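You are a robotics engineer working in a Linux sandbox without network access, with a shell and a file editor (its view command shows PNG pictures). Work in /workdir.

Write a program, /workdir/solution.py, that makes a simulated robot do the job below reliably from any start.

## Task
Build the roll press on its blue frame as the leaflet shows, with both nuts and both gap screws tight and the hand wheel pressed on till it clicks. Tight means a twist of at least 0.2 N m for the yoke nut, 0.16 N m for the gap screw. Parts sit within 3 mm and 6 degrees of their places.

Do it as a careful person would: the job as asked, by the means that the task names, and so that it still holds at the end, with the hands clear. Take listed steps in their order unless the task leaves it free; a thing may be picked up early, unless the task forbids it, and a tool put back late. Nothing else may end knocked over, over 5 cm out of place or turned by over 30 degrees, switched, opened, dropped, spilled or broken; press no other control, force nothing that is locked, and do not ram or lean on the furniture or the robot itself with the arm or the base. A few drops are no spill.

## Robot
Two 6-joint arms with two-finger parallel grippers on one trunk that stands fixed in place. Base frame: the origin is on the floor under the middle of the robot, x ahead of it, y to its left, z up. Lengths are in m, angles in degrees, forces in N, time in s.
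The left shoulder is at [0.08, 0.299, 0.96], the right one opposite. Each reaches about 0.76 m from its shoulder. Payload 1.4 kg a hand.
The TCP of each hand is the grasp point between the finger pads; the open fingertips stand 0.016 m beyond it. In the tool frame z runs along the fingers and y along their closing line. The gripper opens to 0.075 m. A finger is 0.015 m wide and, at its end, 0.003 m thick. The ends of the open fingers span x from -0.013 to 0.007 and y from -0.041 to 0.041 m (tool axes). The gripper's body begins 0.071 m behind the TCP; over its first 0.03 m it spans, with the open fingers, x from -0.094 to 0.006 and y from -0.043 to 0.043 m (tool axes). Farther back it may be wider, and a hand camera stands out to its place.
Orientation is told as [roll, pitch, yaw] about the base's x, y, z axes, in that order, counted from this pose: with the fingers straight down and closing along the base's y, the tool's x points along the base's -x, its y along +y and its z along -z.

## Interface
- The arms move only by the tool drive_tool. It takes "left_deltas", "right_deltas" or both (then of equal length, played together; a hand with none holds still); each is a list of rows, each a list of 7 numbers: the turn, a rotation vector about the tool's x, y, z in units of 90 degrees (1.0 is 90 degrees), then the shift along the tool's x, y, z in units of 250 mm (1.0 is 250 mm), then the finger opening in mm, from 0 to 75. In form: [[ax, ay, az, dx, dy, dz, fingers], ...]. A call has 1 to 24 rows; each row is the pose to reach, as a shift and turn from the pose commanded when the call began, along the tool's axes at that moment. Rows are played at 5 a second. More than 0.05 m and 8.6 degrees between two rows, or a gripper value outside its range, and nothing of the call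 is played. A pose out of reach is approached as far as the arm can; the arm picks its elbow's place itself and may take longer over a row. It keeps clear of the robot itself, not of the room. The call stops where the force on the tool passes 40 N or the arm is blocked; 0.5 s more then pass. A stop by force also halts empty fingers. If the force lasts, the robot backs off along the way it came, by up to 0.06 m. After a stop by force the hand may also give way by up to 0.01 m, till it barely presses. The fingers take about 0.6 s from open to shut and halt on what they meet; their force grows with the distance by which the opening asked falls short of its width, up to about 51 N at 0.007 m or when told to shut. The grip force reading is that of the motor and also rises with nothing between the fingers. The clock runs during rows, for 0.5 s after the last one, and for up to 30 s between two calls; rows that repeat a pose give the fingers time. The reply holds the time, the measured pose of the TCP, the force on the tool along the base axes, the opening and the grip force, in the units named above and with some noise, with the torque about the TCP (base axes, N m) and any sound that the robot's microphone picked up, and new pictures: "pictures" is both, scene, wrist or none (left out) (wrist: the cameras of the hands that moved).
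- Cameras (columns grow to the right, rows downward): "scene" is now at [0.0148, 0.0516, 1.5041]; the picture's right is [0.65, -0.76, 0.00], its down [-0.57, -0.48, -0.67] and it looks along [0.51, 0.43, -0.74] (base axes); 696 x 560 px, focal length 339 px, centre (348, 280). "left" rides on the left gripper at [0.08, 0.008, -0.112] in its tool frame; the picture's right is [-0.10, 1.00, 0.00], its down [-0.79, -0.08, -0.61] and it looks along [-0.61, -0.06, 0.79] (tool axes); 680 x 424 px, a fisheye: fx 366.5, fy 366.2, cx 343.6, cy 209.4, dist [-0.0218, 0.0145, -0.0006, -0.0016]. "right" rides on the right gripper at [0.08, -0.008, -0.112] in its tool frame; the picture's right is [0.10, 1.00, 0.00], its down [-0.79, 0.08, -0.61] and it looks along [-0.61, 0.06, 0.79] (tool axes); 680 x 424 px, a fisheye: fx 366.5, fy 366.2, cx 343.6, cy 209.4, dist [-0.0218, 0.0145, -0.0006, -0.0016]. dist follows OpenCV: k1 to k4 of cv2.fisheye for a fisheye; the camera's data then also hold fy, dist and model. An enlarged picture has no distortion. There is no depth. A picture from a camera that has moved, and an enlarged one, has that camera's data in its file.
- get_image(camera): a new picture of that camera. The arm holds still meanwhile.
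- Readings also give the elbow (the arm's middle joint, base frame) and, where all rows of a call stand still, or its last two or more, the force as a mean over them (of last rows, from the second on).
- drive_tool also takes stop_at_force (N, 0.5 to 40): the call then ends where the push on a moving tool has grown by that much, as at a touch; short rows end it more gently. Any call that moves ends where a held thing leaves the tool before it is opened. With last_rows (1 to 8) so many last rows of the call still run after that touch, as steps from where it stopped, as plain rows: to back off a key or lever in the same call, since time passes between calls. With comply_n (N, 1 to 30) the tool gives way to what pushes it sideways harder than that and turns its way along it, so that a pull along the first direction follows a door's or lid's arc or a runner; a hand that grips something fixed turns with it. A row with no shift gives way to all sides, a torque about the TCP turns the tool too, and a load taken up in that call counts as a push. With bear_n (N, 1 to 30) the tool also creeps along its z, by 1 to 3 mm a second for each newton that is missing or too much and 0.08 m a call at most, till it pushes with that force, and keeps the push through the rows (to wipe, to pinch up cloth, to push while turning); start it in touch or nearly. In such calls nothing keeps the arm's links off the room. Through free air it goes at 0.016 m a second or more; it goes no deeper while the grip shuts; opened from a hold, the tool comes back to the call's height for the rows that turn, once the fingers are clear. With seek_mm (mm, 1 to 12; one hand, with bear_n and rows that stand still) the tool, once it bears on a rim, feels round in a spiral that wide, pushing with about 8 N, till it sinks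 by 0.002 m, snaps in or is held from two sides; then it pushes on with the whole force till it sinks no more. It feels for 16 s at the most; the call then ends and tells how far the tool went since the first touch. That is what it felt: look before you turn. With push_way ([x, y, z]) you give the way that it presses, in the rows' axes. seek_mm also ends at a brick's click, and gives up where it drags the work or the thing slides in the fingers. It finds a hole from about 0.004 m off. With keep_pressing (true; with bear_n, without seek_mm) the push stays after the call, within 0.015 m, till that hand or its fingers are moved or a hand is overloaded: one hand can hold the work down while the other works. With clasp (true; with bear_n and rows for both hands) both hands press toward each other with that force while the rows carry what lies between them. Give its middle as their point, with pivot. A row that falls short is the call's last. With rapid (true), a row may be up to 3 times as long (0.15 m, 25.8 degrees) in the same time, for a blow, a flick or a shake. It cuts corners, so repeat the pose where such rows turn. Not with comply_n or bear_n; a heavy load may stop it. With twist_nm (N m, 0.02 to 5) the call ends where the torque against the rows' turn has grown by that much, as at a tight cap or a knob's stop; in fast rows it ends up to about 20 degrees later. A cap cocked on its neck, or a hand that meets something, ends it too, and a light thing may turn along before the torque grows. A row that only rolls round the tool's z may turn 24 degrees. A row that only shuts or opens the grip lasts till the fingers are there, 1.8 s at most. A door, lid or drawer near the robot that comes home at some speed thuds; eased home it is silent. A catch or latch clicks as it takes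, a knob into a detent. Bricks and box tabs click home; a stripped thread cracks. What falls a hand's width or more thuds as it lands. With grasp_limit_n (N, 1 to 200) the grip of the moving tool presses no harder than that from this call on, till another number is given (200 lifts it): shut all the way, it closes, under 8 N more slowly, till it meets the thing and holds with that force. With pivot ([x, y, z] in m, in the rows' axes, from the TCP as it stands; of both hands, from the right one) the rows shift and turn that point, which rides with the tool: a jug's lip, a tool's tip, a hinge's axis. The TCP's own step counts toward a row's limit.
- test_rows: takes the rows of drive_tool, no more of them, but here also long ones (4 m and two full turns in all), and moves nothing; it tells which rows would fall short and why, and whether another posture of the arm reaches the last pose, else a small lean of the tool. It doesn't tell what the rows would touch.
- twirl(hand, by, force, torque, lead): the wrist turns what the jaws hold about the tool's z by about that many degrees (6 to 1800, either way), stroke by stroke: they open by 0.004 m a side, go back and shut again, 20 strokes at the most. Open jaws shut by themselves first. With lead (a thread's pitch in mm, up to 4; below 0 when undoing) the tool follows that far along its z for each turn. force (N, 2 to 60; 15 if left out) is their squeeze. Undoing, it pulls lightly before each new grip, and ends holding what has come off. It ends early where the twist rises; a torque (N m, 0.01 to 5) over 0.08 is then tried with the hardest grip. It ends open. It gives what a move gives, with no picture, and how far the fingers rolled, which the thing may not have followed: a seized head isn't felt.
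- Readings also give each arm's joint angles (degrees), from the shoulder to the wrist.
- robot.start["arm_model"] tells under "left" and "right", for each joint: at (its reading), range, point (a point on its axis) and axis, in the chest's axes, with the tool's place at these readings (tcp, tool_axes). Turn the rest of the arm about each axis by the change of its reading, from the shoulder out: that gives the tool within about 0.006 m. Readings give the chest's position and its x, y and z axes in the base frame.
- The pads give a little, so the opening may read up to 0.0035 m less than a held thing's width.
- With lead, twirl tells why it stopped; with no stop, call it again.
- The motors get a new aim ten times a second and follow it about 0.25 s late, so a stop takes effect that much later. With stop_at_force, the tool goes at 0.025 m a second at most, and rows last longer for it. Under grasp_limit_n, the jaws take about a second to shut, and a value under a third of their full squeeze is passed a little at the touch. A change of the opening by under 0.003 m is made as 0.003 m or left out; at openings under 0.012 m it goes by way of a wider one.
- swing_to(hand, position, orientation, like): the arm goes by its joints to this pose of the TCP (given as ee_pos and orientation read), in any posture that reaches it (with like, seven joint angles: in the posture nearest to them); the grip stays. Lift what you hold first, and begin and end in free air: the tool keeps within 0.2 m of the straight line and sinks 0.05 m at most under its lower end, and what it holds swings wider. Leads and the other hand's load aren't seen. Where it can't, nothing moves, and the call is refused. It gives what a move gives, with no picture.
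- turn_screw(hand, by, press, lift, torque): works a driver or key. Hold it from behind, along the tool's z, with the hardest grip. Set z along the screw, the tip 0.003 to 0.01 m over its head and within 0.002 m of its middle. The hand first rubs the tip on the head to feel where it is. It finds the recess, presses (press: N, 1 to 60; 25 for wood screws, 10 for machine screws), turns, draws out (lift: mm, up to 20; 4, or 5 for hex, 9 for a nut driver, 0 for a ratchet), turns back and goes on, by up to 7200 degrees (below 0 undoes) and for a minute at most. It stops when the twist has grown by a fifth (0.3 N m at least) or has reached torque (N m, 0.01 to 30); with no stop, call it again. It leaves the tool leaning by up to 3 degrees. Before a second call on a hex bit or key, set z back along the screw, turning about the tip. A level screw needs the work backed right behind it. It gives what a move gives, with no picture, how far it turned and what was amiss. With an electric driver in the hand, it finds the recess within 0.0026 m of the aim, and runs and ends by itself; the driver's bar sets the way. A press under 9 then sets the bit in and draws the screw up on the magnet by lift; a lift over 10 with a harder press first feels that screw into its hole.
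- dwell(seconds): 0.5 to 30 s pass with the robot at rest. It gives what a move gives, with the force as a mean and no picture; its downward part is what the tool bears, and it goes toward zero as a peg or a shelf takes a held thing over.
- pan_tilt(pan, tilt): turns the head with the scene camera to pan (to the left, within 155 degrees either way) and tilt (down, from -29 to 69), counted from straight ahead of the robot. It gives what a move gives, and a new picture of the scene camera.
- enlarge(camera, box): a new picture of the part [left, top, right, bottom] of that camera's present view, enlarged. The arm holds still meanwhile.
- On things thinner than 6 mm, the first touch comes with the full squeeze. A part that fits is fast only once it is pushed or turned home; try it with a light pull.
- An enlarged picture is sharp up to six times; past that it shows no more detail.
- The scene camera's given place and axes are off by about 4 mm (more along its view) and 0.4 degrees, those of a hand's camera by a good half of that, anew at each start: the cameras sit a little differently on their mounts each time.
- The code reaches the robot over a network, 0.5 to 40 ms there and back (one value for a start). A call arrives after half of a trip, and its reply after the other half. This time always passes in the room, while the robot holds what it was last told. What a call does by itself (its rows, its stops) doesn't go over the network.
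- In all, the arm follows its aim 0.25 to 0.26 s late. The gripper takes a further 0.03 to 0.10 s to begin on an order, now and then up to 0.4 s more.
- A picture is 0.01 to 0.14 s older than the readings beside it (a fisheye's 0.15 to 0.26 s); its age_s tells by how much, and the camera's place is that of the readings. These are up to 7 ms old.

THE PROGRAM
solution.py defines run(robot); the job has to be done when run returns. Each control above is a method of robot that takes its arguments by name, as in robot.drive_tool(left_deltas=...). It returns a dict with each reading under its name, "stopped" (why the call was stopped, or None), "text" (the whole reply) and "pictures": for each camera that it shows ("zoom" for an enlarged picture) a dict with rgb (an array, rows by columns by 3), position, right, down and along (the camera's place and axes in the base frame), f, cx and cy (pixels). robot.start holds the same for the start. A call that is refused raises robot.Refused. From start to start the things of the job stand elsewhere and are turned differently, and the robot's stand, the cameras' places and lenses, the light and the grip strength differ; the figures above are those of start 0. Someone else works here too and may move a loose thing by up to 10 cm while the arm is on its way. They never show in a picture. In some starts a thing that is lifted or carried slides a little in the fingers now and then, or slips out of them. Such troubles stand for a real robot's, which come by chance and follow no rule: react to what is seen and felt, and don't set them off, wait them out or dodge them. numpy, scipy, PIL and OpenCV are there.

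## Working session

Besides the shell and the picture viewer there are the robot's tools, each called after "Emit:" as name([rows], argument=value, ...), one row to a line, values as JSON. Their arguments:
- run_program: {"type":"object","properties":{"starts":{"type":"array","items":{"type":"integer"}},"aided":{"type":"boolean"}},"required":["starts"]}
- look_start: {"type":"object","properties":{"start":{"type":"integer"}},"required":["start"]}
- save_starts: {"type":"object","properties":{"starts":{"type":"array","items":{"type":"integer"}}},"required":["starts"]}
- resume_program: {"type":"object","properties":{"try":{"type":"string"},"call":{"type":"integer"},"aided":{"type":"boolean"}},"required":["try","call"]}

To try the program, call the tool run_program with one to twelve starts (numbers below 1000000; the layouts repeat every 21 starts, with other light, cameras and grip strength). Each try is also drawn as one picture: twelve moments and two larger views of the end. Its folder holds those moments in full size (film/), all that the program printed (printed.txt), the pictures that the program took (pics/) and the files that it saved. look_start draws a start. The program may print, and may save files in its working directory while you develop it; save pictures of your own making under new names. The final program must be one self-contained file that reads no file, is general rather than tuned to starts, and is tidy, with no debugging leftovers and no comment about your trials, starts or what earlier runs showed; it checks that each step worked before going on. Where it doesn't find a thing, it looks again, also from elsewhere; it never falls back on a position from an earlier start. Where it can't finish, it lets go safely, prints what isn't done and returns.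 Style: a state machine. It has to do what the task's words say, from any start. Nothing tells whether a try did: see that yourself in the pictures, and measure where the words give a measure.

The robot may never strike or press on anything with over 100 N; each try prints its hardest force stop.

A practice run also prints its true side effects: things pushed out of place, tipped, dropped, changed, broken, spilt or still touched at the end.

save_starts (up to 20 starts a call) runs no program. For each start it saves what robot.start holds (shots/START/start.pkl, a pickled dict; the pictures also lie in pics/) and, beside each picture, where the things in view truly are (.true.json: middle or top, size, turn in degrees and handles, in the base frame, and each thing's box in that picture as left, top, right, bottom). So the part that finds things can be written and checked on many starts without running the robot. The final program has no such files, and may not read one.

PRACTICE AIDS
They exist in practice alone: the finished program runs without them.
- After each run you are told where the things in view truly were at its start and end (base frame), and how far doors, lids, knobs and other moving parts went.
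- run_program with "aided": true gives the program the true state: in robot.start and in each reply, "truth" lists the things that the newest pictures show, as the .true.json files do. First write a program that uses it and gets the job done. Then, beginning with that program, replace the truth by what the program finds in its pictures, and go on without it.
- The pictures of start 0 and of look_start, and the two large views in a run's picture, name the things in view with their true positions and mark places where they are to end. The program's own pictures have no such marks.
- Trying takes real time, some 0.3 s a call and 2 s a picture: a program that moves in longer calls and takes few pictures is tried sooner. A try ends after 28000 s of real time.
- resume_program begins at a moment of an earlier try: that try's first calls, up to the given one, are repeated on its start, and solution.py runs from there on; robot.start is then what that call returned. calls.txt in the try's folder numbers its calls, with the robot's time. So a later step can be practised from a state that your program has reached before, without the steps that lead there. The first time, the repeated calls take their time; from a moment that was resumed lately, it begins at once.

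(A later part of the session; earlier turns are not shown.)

```bash
cd /workdir && cat > w/t50.py <<'EOF'
import pickle,numpy as np,sys
np.set_printoptions(precision=1,suppress=True,linewidth=170)
L=pickle.load(open(f'/workdir/runs/{sys.argv[1]}/log.pkl','rb'))
a,b=int(sys.argv[2]),int(sys.argv[3]); D=np.degrees
for e in L:
    if a<=e['n']<=b and e['tag']=='follow':
        r=e['route']; print(e['n'],e['hand'][0],len(r),'J3',round(D(e['q'][2])),'want',D(r[-1]-r[0]),'got',D(e['angles']-r[0]),'F',e['wrench'][:3].round(0))
EOF
python3 w/t50.py 043_start214 525 536 | sed -E 's/ +/ /g; s/\[ /[/g'; python3 w/t50.py 043_start214 722 765 | sed -E 's/ +/ /g; s/\[ /[/g' | head -34;  grep -E 'plan left gap|winding' runs/043_start214/notes.txt | cut -c1-140
```

```text
525 l 19 J3 63 want [-18.5 -0.5 1.4 -1.4 -84.7 -99.8] got [-18.5 -0.2 0.4 -0.5 -84.6 -99.2] F [0. -1. 1.]
526 l 19 J3 61 want [18.5 0.9 -1.5 1.9 84.8 99.6] got [18.5 0.7 -1.2 1.6 84.9 99.5] F [0. 0. 0.]
530 l 8 J3 89 want [-4.9 -13.4 27.2 -32.1 -23.9 -34.2] got [-5. -13.6 27.3 -31.9 -23.8 -34.1] F [-2. 1. -1.]
531 l 2 J3 89 want [0. 0. 0.6 -1.2 -0.4 0. ] got [-0.1 0. -0. -0.6 -0.5 0. ] F [1. 0. -1.]
532 l 2 J3 90 want [0. 0. 0.3 0. -0.4 0. ] got [-0. -0. 0.8 0. -0.5 0. ] F [-1. 0. -1.]
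533 l 2 J3 90 want [0. 0. 0. -0.9 0. -0.4] got [0. 0. -0. -1.2 0. -0.3] F [-0. 0. -0.]
534 l 2 J3 89 want [0. 0. 0. 0.4 0. 0. ] got [-0. 0. -0.1 0.1 -0. -0. ] F [-1. -0. -0.]
535 l 2 J3 90 want [0. 0. 0. 0.4 0. 0.3] got [0. 0. 0. 0.8 -0. 0.3] F [-1. 0. -0.]
536 l 2 J3 88 want [0. 0. -0.2 0. 0. 0.2] got [0. -0. -1.1 -0. 0. 0.2] F [1. 0. -0.]
722 r 22 J3 51 want [38.4 22.3 -62.6 44.2 -15.3 -12.2] got [38.8 22.5 -62.9 44.1 -15.7 -12.8] F [-2. -1. -1.]
727 r 2 J3 50 want [0. 0. 0. 0.4 2.5 2.7] got [-0. -0. -0.1 1.3 2.3 2.4] F [-0. -0. -1.]
728 r 2 J3 50 want [0. 0. 0. -0.6 0. -0.2] got [0. 0. -0.5 -0.9 -0. -0.2] F [-3. -2. -2.]
729 r 2 J3 50 want [0. 0.2 0. 0.7 0. 0. ] got [0. 0. -0.1 0.6 -0.1 -0. ] F [-0. 0. -1.]
730 r 3 J3 51 want [-0.6 0.9 1.4 -1.6 -2.4 -1.2] got [-0.8 1.4 1. -1.6 -2.3 -1.5] F [-0. 0. -1.]
733 r 2 J3 50 want [0. 0. 0. 0. -1. 0.] got [0. 0.1 -0.2 -0. -0.9 -0. ] F [-3. -2. -1.]
734 r 2 J3 50 want [0. 0. 0. 0.1 0. 0.3] got [0. 0. -0.6 0.8 0. 0.2] F [-0. 0. -1.]
735 r 2 J3 49 want [0. 0.4 0. 0. -0.4 -0.9] got [0. 0.4 -0.2 -0. -0.2 -0.8] F [-2. -1. -1.]
736 r 2 J3 48 want [0. 0. 0. 0.2 0. 0.4] got [0. 0. -1.2 0.4 -0. 0.2] F [-2. -1. -0.]
737 r 2 J3 48 want [0. 0.6 0. 0.7 0. 0.2] got [0. 1.2 -0.3 0.7 0. 0.3] F [-2. -1. -1.]
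738 r 2 J3 47 want [0. -0.5 0. 0.3 0. -0.1] got [0. 0. -1.2 0.9 -0. -0.1] F [-3. -1. -1.]
742 r 2 J3 45 want [0. 0.1 0. 0.6 0. -0.1] got [0. 0.7 -1.1 0.9 0. 0. ] F [-2. -2. -1.]
744 r 2 J3 43 want [0. -0.1 0. 0.6 0. -0.1] got [0. 0. -2.1 0.7 0. -0.1] F [-2. -1. -1.]
745 r 2 J3 42 want [0. 0.8 0. 1.5 0. 0.1] got [0. 1.5 -1.6 1.7 -0.1 0.3] F [-1. -1. -1.]
746 r 2 J3 41 want [0. 0. 0. 1.4 -0.8 -2.3] got [0. 0. -0.7 0.8 -0.9 -2.1] F [-3. -1. -1.]
747 r 2 J3 39 want [0. 0.3 0. 1.1 0. -0.5] got [0. 0. -2. 1.3 0. -0.8] F [-1. -0. -0.]
748 r 2 J3 38 want [0. 1.2 0. 1.3 0. 0.2] got [0. 1.2 -0.8 1.6 -0. 0.2] F [-1. -2. -1.]
752 r 2 J3 34 want [0. 0.4 0. 0.3 0. 0.2] got [0. 0.6 -4.1 1.1 0. 0.1] F [-1. -0. -0.]
754 r 2 J3 32 want [0. 1.7 0. 1.9 0. 0.1] got [0. 2.8 -2.1 2.6 -0. 0.2] F [4. 2. -0.]
756 r 2 J3 28 want [0. -0.2 0. 1. 0. -0.1] got [0. 0.2 -4.4 2.1 0. -0.1] F [-1. -1. -1.]
758 r 2 J3 18 want [0. 1.7 0. 1.6 0. 0.1] got [-0. 4. -9.4 4.7 -0. 0.2] F [0. 0. 0.]
759 r 2 J3 18 want [0. 2.2 0. 2.3 0. 0. ] got [-0. 1.4 -0. 0.8 -0. 0. ] F [-0. -1. -1.]
760 r 2 J3 18 want [0. 0.7 0. 2.2 -1.4 -3.2] got [0. -0. -0.2 1. -1.4 -3. ] F [-2. 0. -1.]
763 r 2 J3 16 want [0. 0.9 0. 1.5 0. -0.3] got [0. 0. -1.9 0.7 0. -0.4] F [-0. -1. 1.]
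765 r 2 J3 20 want [0. 1.8 0. 1.6 0. 0. ] got [0. 0.4 3.6 0.5 0.2 -0.1] F [-0. -0. -1.]
[462 718s] winding left [ 0.77  0.   -0.64] [0. 0. 7.] -75.0 30.0
[538 984s] winding left [ 0.77  0.   -0.64] [0. 0. 7.] -75.0 30.0
[609 1089s] winding right [ 0.94  0.   -0.34] [0. 0. 4.] -25.0 75.0
[709 1420s] plan left gap screw left  (3.5, [('r', 47)], 0) [ 0.82  0.03 -0.57] [ 0.41  0.71 -0.57] 0.0
[782 1515s] plan left gap screw left  (2.6, [('r', 48)], 0) [-0.06  0.22 -0.97] [ 0.51  0.7  -0.5 ] 0.0
[812 1557s] winding left [ 0.87  0.   -0.5 ] [0. 0. 4.] -65.0 35.0
[931 1911s] winding right [ 0.77  0.   -0.64] [ 0.  0. 10.] -25.0 75.0
```

```bash
cd /workdir && wc -l src/*.py
```

```text
    81 src/a_geom.py
   193 src/b_shape.py
   160 src/c_models.py
   256 src/d_vision.py
    83 src/e_arm.py
   122 src/e_parts.py
   311 src/f_arm.py
   238 src/g_find.py
   371 src/h_plan.py
   674 src/j_job.py
  2489 total
```

```bash
cd /workdir && cat src/f_arm.py
```

```text
# ---------------------------------------------------------------- moving an arm

class Trouble(Exception):
    """A step did not work."""


FRICTION = np.array([0.42, 0.34, 0.1, 0.85, 0.88, 0.9]) * DEG  # how far each joint trails its aim, unloaded
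FRICTION_RISE = np.array([0.12, 0.117, 0.155, 0.33, 0.33, 0.33]) * DEG  # and how much farther for each N m
MASSES = [(1, (0, 0, 0.13), 1.47), (2, (0.12, 0, 0.054), 0.98), (3, (0.055, 0, 0), 0.47), (4, (0.03, 0, 0), 0.4),
          (5, (0.09, 0, -0.005), 0.75)]  # link, place on it, kg
STIFFNESS = np.array([80.0, 80, 80, 10, 10, 10])  # of the motors, N m per radian
RIGIDITY = np.array([1500.0, 1500, 1500, 400, 200, 200])  # of the links, whose bending no reading shows
PLAY = 0.21 * DEG  # half of the first joint's backlash, which no reading shows either
SCATTER = np.array([0.2, 0.25, 0.2, 0.2, 0.15, 0.15]) * DEG  # of a joint's smallest moves
STRAIGHTEST = FOREARM_BEND + 10 * DEG
USUAL = np.array([0, 27, 94, 61, 90, 0]) * DEG
JOINT = np.eye(6)

# What the pictures teach about an arm: where its base stands, the errors of its joint readings, the error
# of its camera's mount, a rest that changes with the posture, and where the first joint lies in its backlash.
BASE, OFFSETS, LENS, LOCAL, SLACK = slice(0, 3), slice(3, 9), slice(9, 15), slice(15, 21), 21
DOUBTS = np.r_[[8 * MM] * 3, np.array([1.5, 1.5, 1.5, 4, 3, 3]) * DEG, [2.5 * MM] * 3, [0.3 * DEG] * 3,
               [1.2 * MM] * 3, [0.2 * DEG] * 3, 0.15 * DEG]


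class Load:
    """A part in a hand: its width between the fingers, and its pose as the hand camera sees it."""

    def __init__(self, kind, width, seen):
        self.kind, self.width, self.seen = kind, width, seen


class Arm:
    """One arm in the press frame's coordinates. It aims past each joint's friction, and learns its own errors."""

    def __init__(self, robot, hand):
        self.robot, self.hand, self.base = robot, hand, np.eye(4)
        self.lens = View(robot.start["pictures"][hand])
        self.mount = inv(read_pose(robot.start, hand)) @ self.lens.told
        self.state, self.doubt = np.zeros(len(DOUBTS)), np.diag(DOUBTS ** 2)
        self.q, self.sag = read_joints(robot.start, hand), np.zeros(6)
        self.aim, self.aim_known = forward(hand, self.q), False
        self.opening, self.load, self.weight, self.centre = 75 * MM, None, 0.0, np.zeros(3)
        self.trims = np.zeros((2, 6))  # what the friction differs by, for rising and for falling angles
        self.heard, self.trail = "", []  # the sounds so far, and the joint angles that it has lately passed through
        self.note(robot.start)

    # ---- where it is

    def stand(self, base):
        """Set where the robot stands. The readings are made to fit best in the usual posture, whatever the joints' errors."""
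        self.base = base
        mix = np.eye(len(DOUBTS))
        mix[BASE, OFFSETS] = -self.slopes(USUAL)[:3]
        self.doubt = mix @ np.diag(DOUBTS ** 2) @ mix.T

    def angles(self, state=None):
        return self.q + self.sag + (self.state if state is None else state)[SLACK] * JOINT[0]

    def tool(self, q=None, state=None):
        q, x = self.angles(state) if q is None else q, self.state if state is None else state
        return shifted(step_pose(self.base @ forward(self.hand, q + x[OFFSETS]), x[LOCAL]), x[BASE])

    def eye(self, state=None):
        """The camera's pose in tool axes."""
        return step_pose(self.mount, (self.state if state is None else state)[LENS])

    def camera(self, state=None):
        return self.tool(state=state) @ self.eye(state)

    def solve(self, T):
        """The joint angles for a tool pose or for many, and how far they keep from their limits.
        Below 0 the pose is out of reach, and the angles come as near to it as the elbow allows."""
        x = self.state
        q, span = inverse(self.hand, inv(self.base) @ step_pose(shifted(T, -x[BASE]), -x[LOCAL]))
        q = q - x[OFFSETS]
        room = np.minimum(q - JOINT_RANGE[:, 0], JOINT_RANGE[:, 1] - q).min(-1)
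        room = np.min([room, 0.75 * (q[..., 2] - STRAIGHTEST), 100 * (UPPER_ARM + FOREARM - 1 * MM - span)], 0)
        return q + np.maximum(STRAIGHTEST - q[..., 2:3], 0) * (0, -0.5, 1, -0.5, 0, 0), room

    def slopes(self, q, point=None):
        """How a point of the tool and the tool's axes move with the joints, in the frame's axes."""
        J = np.kron(np.eye(2), self.base[:3, :3]) @ jacobian(self.hand, q + self.state[OFFSETS])
        if point is not None:
            J[:3] -= skew(point - self.tool(q)[:3, 3]) @ J[3:]
        return J

    def effort(self, q, push=0.0):
        """The joints' torques for the load in the hand and for a push (force and torque) of the tool."""
        lift = self.weight * EZ
        return self.slopes(q).T @ (np.r_[lift, np.cross(self.tool(q)[:3, :3] @ self.centre, lift)] + push)

    def friction(self, q, push=0.0):
        frames, axes = links(self.hand, q + self.state[OFFSETS])
        torques = self.effort(q, push)
        for link, place, mass in MASSES:
            for j in range(link + 1):
                torques[j] += np.cross(apply(frames[link], place) - frames[j][:3, 3], 9.81 * mass * EZ) @ axes[j]
        return FRICTION + FRICTION_RISE * np.abs(torques) + (self.trims[0] - self.trims[1]) / 2

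    def note(self, reply, way=()):
        """Take in a reply; `way` lists the first joint's angles on the way there."""
        q = read_joints(reply, self.hand)
        turns = np.diff([self.q[0], *way, q[0]])
        keep = np.ones(len(DOUBTS))
        keep[LOCAL] = np.exp(-norm(q - self.q))
        self.state = self.state * keep
        for turn in turns:
            slack = self.state[SLACK]
            self.state[SLACK] = np.clip(slack - turn, min(slack, -PLAY), max(slack, PLAY))
        if np.abs(turns[-3:]).max() > 1.5 * DEG:
            self.state[SLACK] *= 0.3
        keep[SLACK] = np.exp(-(np.abs(turns).sum() / (0.8 * DEG)) ** 2)
        self.doubt = self.doubt * np.outer(keep, keep) + np.diag((1 - keep ** 2) * DOUBTS ** 2)
        self.q, self.sag, self.width = q, -self.effort(q) / RIGIDITY, reply[self.hand + "_grip_width"]
        self.force = self.base[:3, :3] @ reply.get(self.hand + "_mean force", reply[self.hand + "_ft_force"])
        self.torque = self.base[:3, :3] @ reply[self.hand + "_ft_torque"]
        self.stopped, self.moving = reply.get("stopped"), True
        self.trail = self.trail[-200:] + [q]
        self.heard += str(reply.get("heard", ""))
        if self.stopped:
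            self.aim, self.aim_known = forward(self.hand, q), False
        if self.load and (self.width < 3 * MM or "left the tool" in str(self.stopped)):
            self.unload()
            raise Trouble("a part slipped out of the fingers")
        if self.load and self.width < self.load.width - 6 * MM:
            self.load.width = self.width
            raise Trouble("a part turned in the fingers")

    # ---- what it holds

    def take(self, kind, hold):
        """The fingers have shut on a part, with the tool at `hold` in the part's axes."""
        self.load = Load(kind, self.width, inv(hold @ self.eye()))
        self.weight, self.centre = kind.weight, apply(inv(hold), kind.centre)

    def unload(self):
        self.load, self.weight = None, 0.0

    def hold(self):
        return inv(self.eye() @ self.load.seen)

    def held(self):
        return self.camera() @ self.load.seen

    # ---- moving

    def swing(self, q):
        """Go by the robot's own path."""
        T = forward(self.hand, q)
        reply = self.robot.swing_to(hand=self.hand, position=T[:3, 3].tolist(), orientation=told_orientation(T))
        self.aim, self.aim_known = T, True
        self.note(reply)

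    def anchor(self):
        """Where the motors' aim is in doubt, as after a stop, set it anew."""
        if not self.aim_known:
            self.swing(self.resting(self.angles()))

    def wait(self):
        before = self.tool()
        self.note(self.robot.dwell(seconds=0.5))
        self.moving = norm((self.tool() - before)[:3, 3]) > 1.5 * MM
        trace("wait", self, drift=pose_step(before, self.tool()))  # DEV

    def send(self, aims, way=(), opening=None, **options):
        """Play aims for the motors, one a row; rows are added where they lie too far apart. The fingers move first."""
        last, rows = self.aim, [] if opening is None else [self.aim]
        self.opening = self.opening if opening is None else opening
        for q in aims:
            step = pose_step(last, forward(self.hand, q))
            n = int(max(np.linalg.norm(step.reshape(2, 3), axis=1) / (48 * MM, 8.4 * DEG))) + 1
            rows += [step_pose(last, step * (i + 1) / n) for i in range(n)]
            last = rows[-1]
        for chunk in np.array_split(range(len(rows)), (len(rows) + 23) // 24):
            steps = [pose_step(self.aim, rows[i]) for i in chunk]
            deltas = [np.r_[step[3:] / (90 * DEG), step[:3] / 0.25, self.opening / MM].tolist() for step in steps]
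            self.aim = rows[chunk[-1]]
            self.note(self.robot.drive_tool(**{self.hand + "_deltas": deltas}, **options), way)
            way = ()
            if self.stopped:
                break

    def resting(self, q):
        """The aim under which the joints stay at these angles. Friction bears part of a heavy load."""
        effort = self.effort(q)
        borne = 0.5 * ramp(self.weight, 4, 6) * np.sign(effort) * self.friction(q) * (0, 1, 1, 1, 0, 0)
        return self.aiming(q, 0) - borne

    def aiming(self, q, way, push=0.0):
        """The aim under which the joints, each moving its way, come to these angles."""
        return q + self.effort(q) / RIGIDITY + self.effort(q, push) / STIFFNESS + self.trims.mean(0) + way * self.friction(q, push)

    def leading(self, route, push=0.0):
        """For the steps of a route: which way each joint goes, the motors' angles, and the aims that bring them there."""
        steps = np.diff(route, axis=0)
        ways = np.sign(steps) * (np.abs(steps) > 0.01 * DEG) * (np.ptp(route, axis=0) > 0.04 * DEG)
        for before, way in zip(ways, ways[1:]):
            way[way == 0] = before[way == 0]
        motors = route[1:] + np.where(ways[:, :1] == 0, -self.state[SLACK], ways[:, :1] * PLAY) * JOINT[0]
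        return ways, motors, [self.aiming(q, way, push) for q, way in zip(motors, ways)]

    def follow(self, route, push=0.0, free=True, **options):
        """Lead the joints through these angles and leave them free of strain. A free move refines the trims."""
        route = np.vstack([self.angles(), route])
        ways, motors, aims = self.leading(route, push)
        if len(aims) > 1:
            aims = [aims[0] - route[1] + route[0], *aims, aims[-1]]
        trail = self.trail
        self.send([*aims, aims[-1], self.resting(motors[-1])], motors[:-1, 0], **options)
        if not self.stopped:
            self.trail = trail + list(route[1:-1]) + [self.q]
        if free and not self.stopped and np.abs(self.angles() - route[-1]).max() > 2 * DEG:
            self.wait()
        trace("follow", self, route=route, ways=ways, push=push, trims=self.trims.copy())  # DEV
        if free and not self.stopped and np.abs(self.angles() - route[-1]).max() > 3.5 * DEG:
            self.aim_known = False
            self.anchor()
        elif free and not self.stopped:
            stuck = np.abs(self.angles() - route[0]) < 0.04 * DEG
            short = np.clip(motors[-1] - self.q - self.sag, -0.5 * DEG, 0.5 * DEG)
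            change = (0.5 * short + 0.05 * DEG * stuck * ways[-1]) * (1 if len(ways) == 1 else 0.5)
            self.trims = np.clip(self.trims + change * np.array([ways[-1] > 0, ways[-1] < 0]), -1.2 * DEG, 1.2 * DEG)

    def line(self, T, stride=12 * MM):
        """The joint angles along the straight way to a pose."""
        start = self.tool()
        step = pose_step(start, T)
        n = int(max(norm(step[:3]) / stride, norm(step[3:]) / (4 * DEG))) + 1
        return [self.solve(step_pose(start, step * (i + 1) / n))[0] for i in range(n)]

    def go(self, T, stride=12 * MM, **options):
        self.follow(self.line(T, stride), **options)

    def miss(self, T, point):
        """The shift of a point that rides with the tool (given at the goal), and the turn, that are left to do."""
        D = T @ inv(self.tool())
        return np.r_[point - apply(inv(D), point), rotvec(D[:3, :3])]

    def settle(self, T, point, weights, tries=8):
        """Creep up on a pose until the weighted miss is under 1, and tell the miss that is left.
        Each move scatters, so few joints take part."""
        for moves in range(tries + 1):
            error = weights @ self.miss(T, point)
            if norm(error) < 1 or moves == tries:
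                trace("settled", self, miss=self.miss(T, point), size=norm(error), tries=moves)  # DEV
                return norm(error)
            q = self.angles()
            J, stretched = weights @ self.slopes(q, point), 0.7 * DEG * ramp(-q[2], -55 * DEG, -30 * DEG) * JOINT[2]
            choices = []
            for code in range(1, 64):
                part = (code >> np.arange(6)) % 2 > 0
                step = np.zeros(6)
                step[part] = np.linalg.lstsq(J[:, part], error, rcond=None)[0]
                scatter = (J[:, part] * (SCATTER + stretched + 0.1 * np.abs(step))[part]) ** 2
                choices.append((norm(error - J @ step) ** 2 + 0.15 * scatter.sum(), code, step))
            self.follow([q + min(choices)[2]])

    def grip(self, opening, **options):
        self.opening = float(np.clip(opening, 0, 75 * MM))
        row = [0.0] * 6 + [self.opening / MM]
        self.note(self.robot.drive_tool(**{self.hand + "_deltas": [row] * 2}, **options))
        trace("grip", self)  # DEV

    # ---- looking

    def picture(self, points, least):
        extent = self.lens.extent
        uv = np.zeros((1, 2)) if points is None else np.clip(self.lens.at(self.camera()).project(points), 0, extent)
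        if points is None or np.ptp(uv[:, 0]) > 0.9 * extent[0]:
            return View(self.robot.get_image(camera=self.hand)["pictures"][self.hand], self.camera())
        half = np.clip(np.ptp(uv, axis=0).max(), least, extent[1] - 4) / 2
        middle = np.clip((uv.min(0) + uv.max(0)) / 2, half, extent - half)
        box = np.r_[middle - half, middle + half].astype(int).tolist()
        return View(self.robot.enlarge(camera=self.hand, box=box)["pictures"]["zoom"], self.camera())

    def look(self, points=None, least=110):
        """A picture of the hand camera at rest: all of it, or enlarged to the part that holds the points."""
        for _ in range(3):
            if self.moving:
                self.wait()
        return self.picture(points, least)

    def locate(self, view, shape, T, doubt, blockers, search, least, guesses=()):
        """Fit a thing that stands near the pose T; a good fit also improves the arm's calibration.
        The thing's own doubt grows where it is found unlikely far from T."""
        def apparent(state):
            return view.T @ inv(self.camera(state)) @ T

        def slopes(state):
            at = apparent(state)
            return np.array([pose_step(at, apparent(state + 1e-6 * e)) for e in np.eye(len(state))]).T * 1e6

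        H = slopes(self.state)
        prior = np.linalg.inv(H @ self.doubt @ H.T + doubt)
        fit = search_pose(shape, T, prior, view, blockers, search, guesses)
        if fit.share < least:
            return fit
        step = pose_step(T, fit.T)
        noise = doubt * max(1, step @ prior @ step / 15) ** 2 + np.linalg.inv(fit.info - prior + spread(100, 100)) + np.linalg.inv(spread(0.15, 0.03))
        state = self.state
        for _ in range(3):
            H = slopes(state)
            surprise = np.linalg.solve(H @ self.doubt @ H.T + noise, pose_step(apparent(state), fit.T) + H @ (state - self.state))
            state = self.state + self.doubt @ H.T @ surprise
        trace("locate", self, share=fit.share, step=pose_step(T, fit.T), chi=surprise @ (H @ self.doubt @ H.T + noise) @ surprise)  # DEV
        self.doubt = self.doubt - self.doubt @ H.T @ np.linalg.solve(H @ self.doubt @ H.T + noise, H @ self.doubt)
        self.state = state
        fit.T = self.camera() @ inv(view.T) @ fit.T
        view.T = self.camera()
        return fit
```

```bash
cd /workdir && sed -n 1,340p src/j_job.py
```

```text
# ---------------------------------------------------------------- the job

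PARKED, LEANING = np.array([[0, 10, 95, 60, 90, 0], [25, 42, 62, 50, 90, 0]]) * DEG
PATIENCE = 8  # the setbacks at one step after which the job is given up
STANDOFF = 5 * MM  # how far before its guides a part is lined up
# Where its guides are tried if it does not go in at once: along the hand's reach and along its closing line.
FEELERS = np.array([(0, 0), (0, 0), (1.5, 0), (-1.5, 0), (0, 1), (0, -1), (3, 0), (-3, 0), (4.5, 0), (-4.5, 0)]) * MM
PITCH = 1.25 * MM
TIGHT = {NUT: 0.2, SCREW: 0.16}
DRAG, FREE_TWIST = 0.1, 0.1  # what the joints' friction adds to the reading of a twist, and the most that a free thread takes
NEARLY_DOWN = 3 * MM


def tolerance(across, along, turn, line, axle=np.zeros(3)):
    """Weights for a miss: so much across a line, so much along it, and so much of a turn count as 1.
    A turn about the axle matters little."""
    weights = np.zeros((6, 6))
    weights[:3, :3] = (np.eye(3) - np.outer(line, line)) / across + np.outer(line, line) / along
    weights[3:, 3:] = (np.eye(3) - 0.7 * np.outer(axle, axle)) / turn
    return weights


def carried_over(T, doubt):
    """A pose's covariance, given in some axes, in the axes of T as seen from those."""
    R = T[:3, :3].T
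    A = np.block([[R, -R @ skew(T[:3, 3])], [np.zeros((3, 3)), R]])
    return A @ doubt @ A.T


def fit_in_guides(view, seat, blockers):
    """The best fit of a part that is in its seat or on its way there; in doubt, the seated one."""
    kind = seat.kind
    info = np.linalg.inv(np.linalg.inv(spread((0.5, 0.5, 1.5), 1)) + np.outer(kind.spin, kind.spin) * (8 * DEG) ** 2)
    rises = np.arange(0, seat.entry + 4 * MM, 3 * MM)
    fits = [search_pose(kind.shape, seat.at(rise), info, view, blockers, 0, kind.spins) for rise in rises]
    fit = max(fits, key=lambda f: f.merit + 0.08 * (seat.rise(f.T) < 2.5 * MM))
    note("check", seat.name, round(fit.share, 2), fit.count, pose_step(seat.T, fit.T) / UNITS, round(fits[0].merit, 2), round(max(f.merit for f in fits[2:]), 2))  # DEV
    return fit


def pushing(force):
    return np.r_[force, 0, 0, 0]


class Job:
    """A state machine: each state is a method that returns the next one. A step that fails raises Trouble."""

    def __init__(self, robot):
        self.robot = robot
        self.hands, self.arms = [Arm(robot, hand) for hand in SIDE], []  # all arms, and those that reach the frame
        self.seats = press_seats()  # the ones that are still empty
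        self.pan = robot.start["head pan, tilt"][0]
        self.bench = self.wide = self.busy = self.move = self.winding = None
        self.height = None  # how far the nut or screw that is on its thread has still to go
        self.troubles, self.failed, self.searched = [], [], False

    def run(self, state):
        while state and len(self.troubles) < PATIENCE + 5:
            checkpoint(self, state)  # DEV
            try:
                state = state()
            except (Trouble, ValueError, self.robot.Refused) as trouble:
                note("TROUBLE", traceback.format_exc() if isinstance(trouble, ValueError) else trouble)  # DEV
                self.troubles.append(str(trouble))
                state = self.recover
        if self.seats:
            print(f"Stopped: {self.troubles[-1]}. Not done: {', '.join(seat.name for seat in self.seats)}.")
        else:
            print("The roll press is built.")

    def recover(self):
        """Get the hand free, then go on from what is seen."""
        arm, move = self.busy, self.move
        if move:
            self.failed.append((move.arm, move.grip))
            move.arm.aim_known = False
        if arm and arm.load:
            return self.put_back if len(self.troubles) < PATIENCE + 2 else self.let_go
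        if arm and arm.opening < arm.width - 2 * MM:
            arm.grip(arm.width + 6 * MM)
        if len(self.troubles) >= PATIENCE:
            return self.finish
        if self.bench is None:
            return self.begin
        return self.inspect if self.height is not None or move and self.over_seat(move.arm) else self.survey

    def let_go(self):
        """Lower a part that can be brought nowhere until it rests on what is under it, and leave it there."""
        arm = self.busy
        height = lowest(arm.load.kind.shape, arm.held())
        arm.anchor()
        arm.go(shifted(arm.tool(), -height * EZ), free=False, stop_at_force=8)
        arm.unload()
        arm.grip(arm.width + 8 * MM)
        arm.anchor()
        arm.go(shifted(arm.tool(), 50 * MM * EZ))
        return self.finish

    def finish(self):
        self.park()

    # ---- moving about

    def parked(self, arm):
        return PARKED + JOINT[0] * (-SIDE[arm.hand] * self.pan - 80) * DEG

    def travel(self, arm, goal):
        """Take an arm, with what it holds, to a tool pose or to joint angles; the other arm makes room first."""
        if self.busy not in (None, arm):
            self.park()
        self.busy = arm
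        for berth in (15 * MM, 20 * MM, 45 * MM):
            arm.anchor()
            arm.follow(passage(arm, arm.solve(goal)[0] if goal.ndim == 2 else goal, self.bench.solids(), berth))
            if not arm.stopped:
                return
            if berth > 15 * MM:
                arm.anchor()
                arm.follow(way_back(arm, 60 * MM), free=False)
        raise Trouble("the arm is held up on its way")

    def park(self):
        if self.busy is not None:
            self.travel(self.busy, self.parked(self.busy))
            self.busy = None

    def blockers(self, arm=None, without=None):
        """What may hide things from a camera."""
        things = [(shape, T, -CHEST_MARGIN * MM if shape is CHEST else 0.5 * MM) for shape, T in self.bench.solids(without)]
        return things + ([(hand_shape(arm.hand, arm.width, False), arm.tool(), 1.5 * MM)] if arm else [])

    def least_share(self, kind):
        """How much of a part's outline a picture must confirm; less after each setback."""
        return max(0.3, kind.sure - 0.05 * len(self.troubles))

    # ---- getting to know the bench

    def begin(self):
        """Swing the arms out of the view and find the frame."""
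        for arm in self.hands:
            arm.swing(self.parked(arm))
        for turn in (0, 45, -45, 90, -90):
            self.wide = View(self.robot.pan_tilt(pan=float(np.clip(self.pan + turn, -150, 150)), tilt=54)["pictures"]["scene"])
            frame = find_frame(self.robot, self.wide)
            if frame is not None:
                break
        else:
            raise Trouble("the blue frame is not to be seen")
        self.wide.T = inv(frame) @ self.wide.told
        self.bench = Bench(inv(turned(frame, self.wide.told[:3, 3], np.cross(frame[:3, 2], EZ))), find_leaflet(self.wide))
        for arm in self.hands:
            arm.stand(self.bench.base)
        note("frame", frame[:3, 3], heading(frame) / DEG)  # DEV
        return self.survey

    def close_up(self, points):
        return enlarged(self.robot, self.wide, points)

    def take_stock(self, views, close_up, arm=None):
        """List the loose parts from these pictures; one that they do not show stays where it was last seen."""
        kinds, known, self.bench.parts = [seat.kind for seat in self.seats], self.bench.parts, []
        blockers = self.blockers(arm)
        found = detect(views, kinds, blockers)
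        for part in [p for p in found if p.certain()] + known + found:
            places = sum(LOOKS[kind] is LOOKS[part.kind] for kind in kinds)
            if sum(LOOKS[p.kind] is LOOKS[part.kind] for p in self.bench.parts) < places and not any(map(part.overlaps, self.bench.parts)):
                self.bench.add(part)
        rolls = [part for part in self.bench.parts if part.kind in ROLLS]
        ends = [measure_roll(roll, close_up, blockers) if roll in found else float(roll.kind is UPPER_ROLL) for roll in rolls]
        for roll, end in zip(rolls, ends):
            roll.kind = UPPER_ROLL if LOWER_ROLL not in kinds or end > (np.mean(ends) if len(ends) > 1 else 0.3) else LOWER_ROLL
        note("stock", len(self.bench.parts), "of", len(kinds), np.array(ends), [(p.kind.name[:6], np.round(p.middle()[:2] / MM).astype(int).tolist(), round(float(p.merit), 2)) + (() if p.stand or p.T[2, 2] > 0.9 else (p.T[2, :3].round(1).tolist(),)) for p in self.bench.parts if p in found and not any(norm(p.middle() - k.middle()) < 0.012 for k in known)])  # DEV

    def survey(self):
        """Look over the whole bench with the head camera."""
        self.park()
        size = np.diff(BENCH_AREA, axis=0)[0] / (2, 4)
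        middles = [np.r_[BENCH_AREA[0] + size * (i + 0.5, j + 0.5), 0] for i in range(2) for j in range(4)]
        views = [self.close_up(around(middle, size / 2 + 0.02, (0, 0.04))) for middle in middles]
        keep_views(views)  # DEV
        self.take_stock(list(filter(None, views)), self.close_up)
        self.searched = False
        return self.choose if self.arms else self.calibrate

    def calibrate(self):
        """Each arm that reaches the frame looks at it from several sides."""
        useful = []
        for arm in self.hands:
            views = [(0.06 * EZ, 0, 5, 0.38), (0.06 * EZ, 35, 5, 0.32), (0.06 * EZ, -35, 5, 0.32), (0.08 * EZ, 0, 40, 0.3)]
            if norm(apply(arm.base, shoulder(arm.hand))[:2]) > 0.7:
                continue
            fits = 0
            for target, *how in views:
                T = vantage(arm, target, self.bench.solids(), *how)
                if T is not None:
                    self.travel(arm, T)
                    search = (0.08, 0.03, 0.02, 0.02)[fits]
                    view = arm.look(around(np.zeros(3), 0.1 + search, (0, 0.12)))
                    fits += arm.locate(view, FRAME, np.eye(4), np.zeros((6, 6)), self.blockers(arm)[1:], search, 0.4).share >= 0.4
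            if fits < 2:
                raise Trouble("a hand camera does not find the frame")
            useful.append(arm)
        if not useful:
            raise Trouble("the frame is out of reach")
        note("calibrated", [(a.hand, a.state[BASE] / MM, a.state[OFFSETS] / DEG) for a in useful])  # DEV
        self.arms = useful
        return self.choose

    def search(self):
        """Look for missing parts: behind each shoulder while that arm leans away, then with the hand cameras,
        first where the last part was handled."""
        self.searched = True
        for arm in self.arms:
            shade = self.wide.on_level(self.wide.project(apply(arm.base, shoulder(arm.hand)) + 0.1 * EZ), 0)
            if (BENCH_AREA[0] < shade[:2]).all() and (shade[:2] < BENCH_AREA[1]).all():
                self.travel(arm, LEANING)
                views = [self.close_up(around(shade + y * EY, 0.15, (0, 0.04))) for y in (-0.08, 0.08)]
                keep_views(views)  # DEV
                self.take_stock(list(filter(None, views)), self.close_up, arm)
        near = self.move.part.middle() if self.move else np.zeros(3)
        spots = [np.array([x, y, 0]) for x in (-0.17, 0.1) for y in (-0.42, -0.17, 0.1, 0.35)]
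        for spot in sorted(spots, key=lambda spot: norm((spot - near)[:2])):
            if len(self.bench.parts) >= len(self.seats):
                break
            arm = min(self.arms, key=lambda a: norm(apply(a.base, shoulder(a.hand)) - spot))
            poses = (vantage(arm, spot, self.bench.solids(), turn, -35, 0.33) for turn in (0, 45, -45, 90, -90))
            T = next((T for T in poses if T is not None), None)
            if T is not None:
                self.travel(arm, T)
                view = arm.look()
                keep_views([view])  # DEV
                self.take_stock([view], arm.look, arm)
        return self.choose

    # ---- taking a part

    def choose(self):
        """Plan the next move."""
        if not self.seats or len(self.troubles) >= PATIENCE:
            return self.finish
        if len(self.bench.parts) < len(self.seats) and not self.searched:
            return self.search
        seat, self.move = self.seats[0], None
        parts = [part for part in self.bench.parts if part.kind is seat.kind]
        if not parts:
            raise Trouble(f"no {seat.kind.name} is to be seen")
        self.move = move = best_move(self.arms, parts, seat, self.bench, self.failed)
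        if move is None:
            raise Trouble(f"no arm can bring the {seat.name} to its place")
        note("plan", seat.name, move.seat.name[:5], move.note, (move.part.T @ move.take)[:3, 2], (move.seat.T @ move.give)[:3, 2], move.release / MM)  # DEV
        return self.pick

    def sight_part(self, search, strictness):
        """Fit the part that is to be taken in a new picture; tells how far it lies from where it was thought to."""
        move = self.move
        arm, part, kind, before = move.arm, move.part, move.part.kind, move.part.T
        view = arm.look(around(part.middle(), 0.8 * kind.shape.size + search, (-0.02, 0.02)))
        blockers, least = self.blockers(arm, part), strictness * self.least_share(kind)
        fit = arm.locate(view, kind.shape, before, kind.doubt(before, 3, 3, 0.7 if part.stand else 0.2), blockers, search, least, kind.guesses)
        note("part", kind.name, round(fit.share, 2), pose_step(before, fit.T) / UNITS)  # DEV
        if fit.share < least:
            self.bench.parts.remove(part)
            raise Trouble(f"the {kind.name} is not where it was seen")
        if kind is LOWER_ROLL and (long_end(view, fit.T, blockers) or 0) > 0.5:
            for roll in [p for p in self.bench.parts if p.kind in ROLLS]:
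                roll.kind = UPPER_ROLL if roll is part else LOWER_ROLL
            raise Trouble("the roll under the hand is the upper one")
        part.T, grasp = kind.levelled(before, fit.T), before @ move.take
        move.take = kind.own_turn(part.T[:3, :3].T @ before[:3, :3]) @ move.take
        step = pose_step(grasp, part.T @ move.take)
        return norm(step[:3]) + 0.04 * norm(step[3:])

    def pick(self):
        move = self.move
        arm, part = move.arm, move.part
        hover = hover_over(part.kind) * EZ
        arm.opening = move.grip.wide
        self.travel(arm, shifted(part.T @ move.take, hover))
        if self.sight_part(15 * MM, 1) > 15 * MM:
            self.troubles.append(f"the {part.kind.name} does not stay in its place")
            return self.choose
        above = shifted(part.T @ move.take, hover)
        if norm((above - arm.tool())[:2, 3]) > 4 * MM:
            arm.go(above)
        arm.go(part.T @ move.take)
        if self.sight_part(4 * MM, 0.75) > 8 * MM:
            self.troubles.append(f"the {part.kind.name} does not stay in its place")
            arm.go(shifted(arm.tool(), hover))
            return self.choose
        T = part.T @ move.take
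        if arm.settle(T, T[:3, 3], tolerance(1.5 * MM, 1.5 * MM, 2 * DEG, EZ), 10) > 1.6:
            raise Trouble(f"the fingers do not get round the {part.kind.name}")
        arm.grip(0)
        note("width", arm.width / MM, move.grip.width / MM)  # DEV
        if abs(arm.width + 0.5 * MM - move.grip.width) > 3 * MM:
            raise Trouble(f"the grip on the {part.kind.name} failed")
        self.bench.parts.remove(part)
        arm.take(part.kind, step_pose(move.take, pose_step(T, arm.tool()) * (1, 0, 1, 0, 1, 0)))
        arm.go(shifted(arm.tool(), hover))
        return self.carry

    # ---- bringing it

    def tool_for(self, rise):
        """The tool's pose that brings the held part to its seat, so far short of it."""
        move, hold = self.move, self.move.arm.hold()
        return move.seat.at(rise) @ move.seat.kind.own_turn(move.give[:3, :3] @ hold[:3, :3].T) @ hold

    def rise(self):
        return self.move.seat.rise(self.move.arm.held())

    def over_seat(self, arm):
        move = self.move
        return move.seat in self.seats and norm((move.seat.T @ move.give - arm.tool())[:2, 3]) < 40 * MM

    def sight_press(self, arm, seat, part, search):
        """Fit the frame in a new picture, around the seat that is being filled by a part with this pose.
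        Gives that picture, or None if it does not show the frame."""
        yoked = all(other.kind is not YOKE for other in self.seats)
        for reach, least in ((search, 0.3), (search + 12 * MM, 0.2)):
            others = [b for b in self.blockers(arm)[1:] if not (yoked and b[0] is YOKE.shape)] + [(seat.kind.shape, part, 2 * MM)]
            view = arm.look(around(apply(seat.at(seat.entry), seat.kind.shape.middle), 0.07, (-0.07, 0.03)))
            fit = arm.locate(view, YOKED if yoked else FRAME, np.eye(4), np.zeros((6, 6)), others, reach, least)
            if fit.share >= least:
                return view
            note("  poor frame", fit.share)  # DEV
            arm.doubt[LOCAL, LOCAL] += np.linalg.inv(spread(3, 0.2))
        return None

    def sight_frame(self, search=3 * MM):
        if not self.sight_press(self.move.arm, self.move.seat, self.move.arm.held(), search):
            raise Trouble("the hand camera does not find the frame")

    def sight_held(self):
        """Fit the held part in a close picture, if need be as one that has slid or turned; tells whether it is seen."""
        arm, kind = self.move.arm, self.move.seat.kind
        T, grip, blockers = arm.held(), inv(arm.hold()), self.blockers(arm)
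        nods = [inv(grip) @ turned(grip, 8 * MM * EZ, a * DEG * EY) for a in (-30, -20, -10, 10, 20, 30)]
        if seen_edges(kind.shape, T, arm.lens.at(arm.camera()), blockers)[4].sum() < 15:
            return False
```

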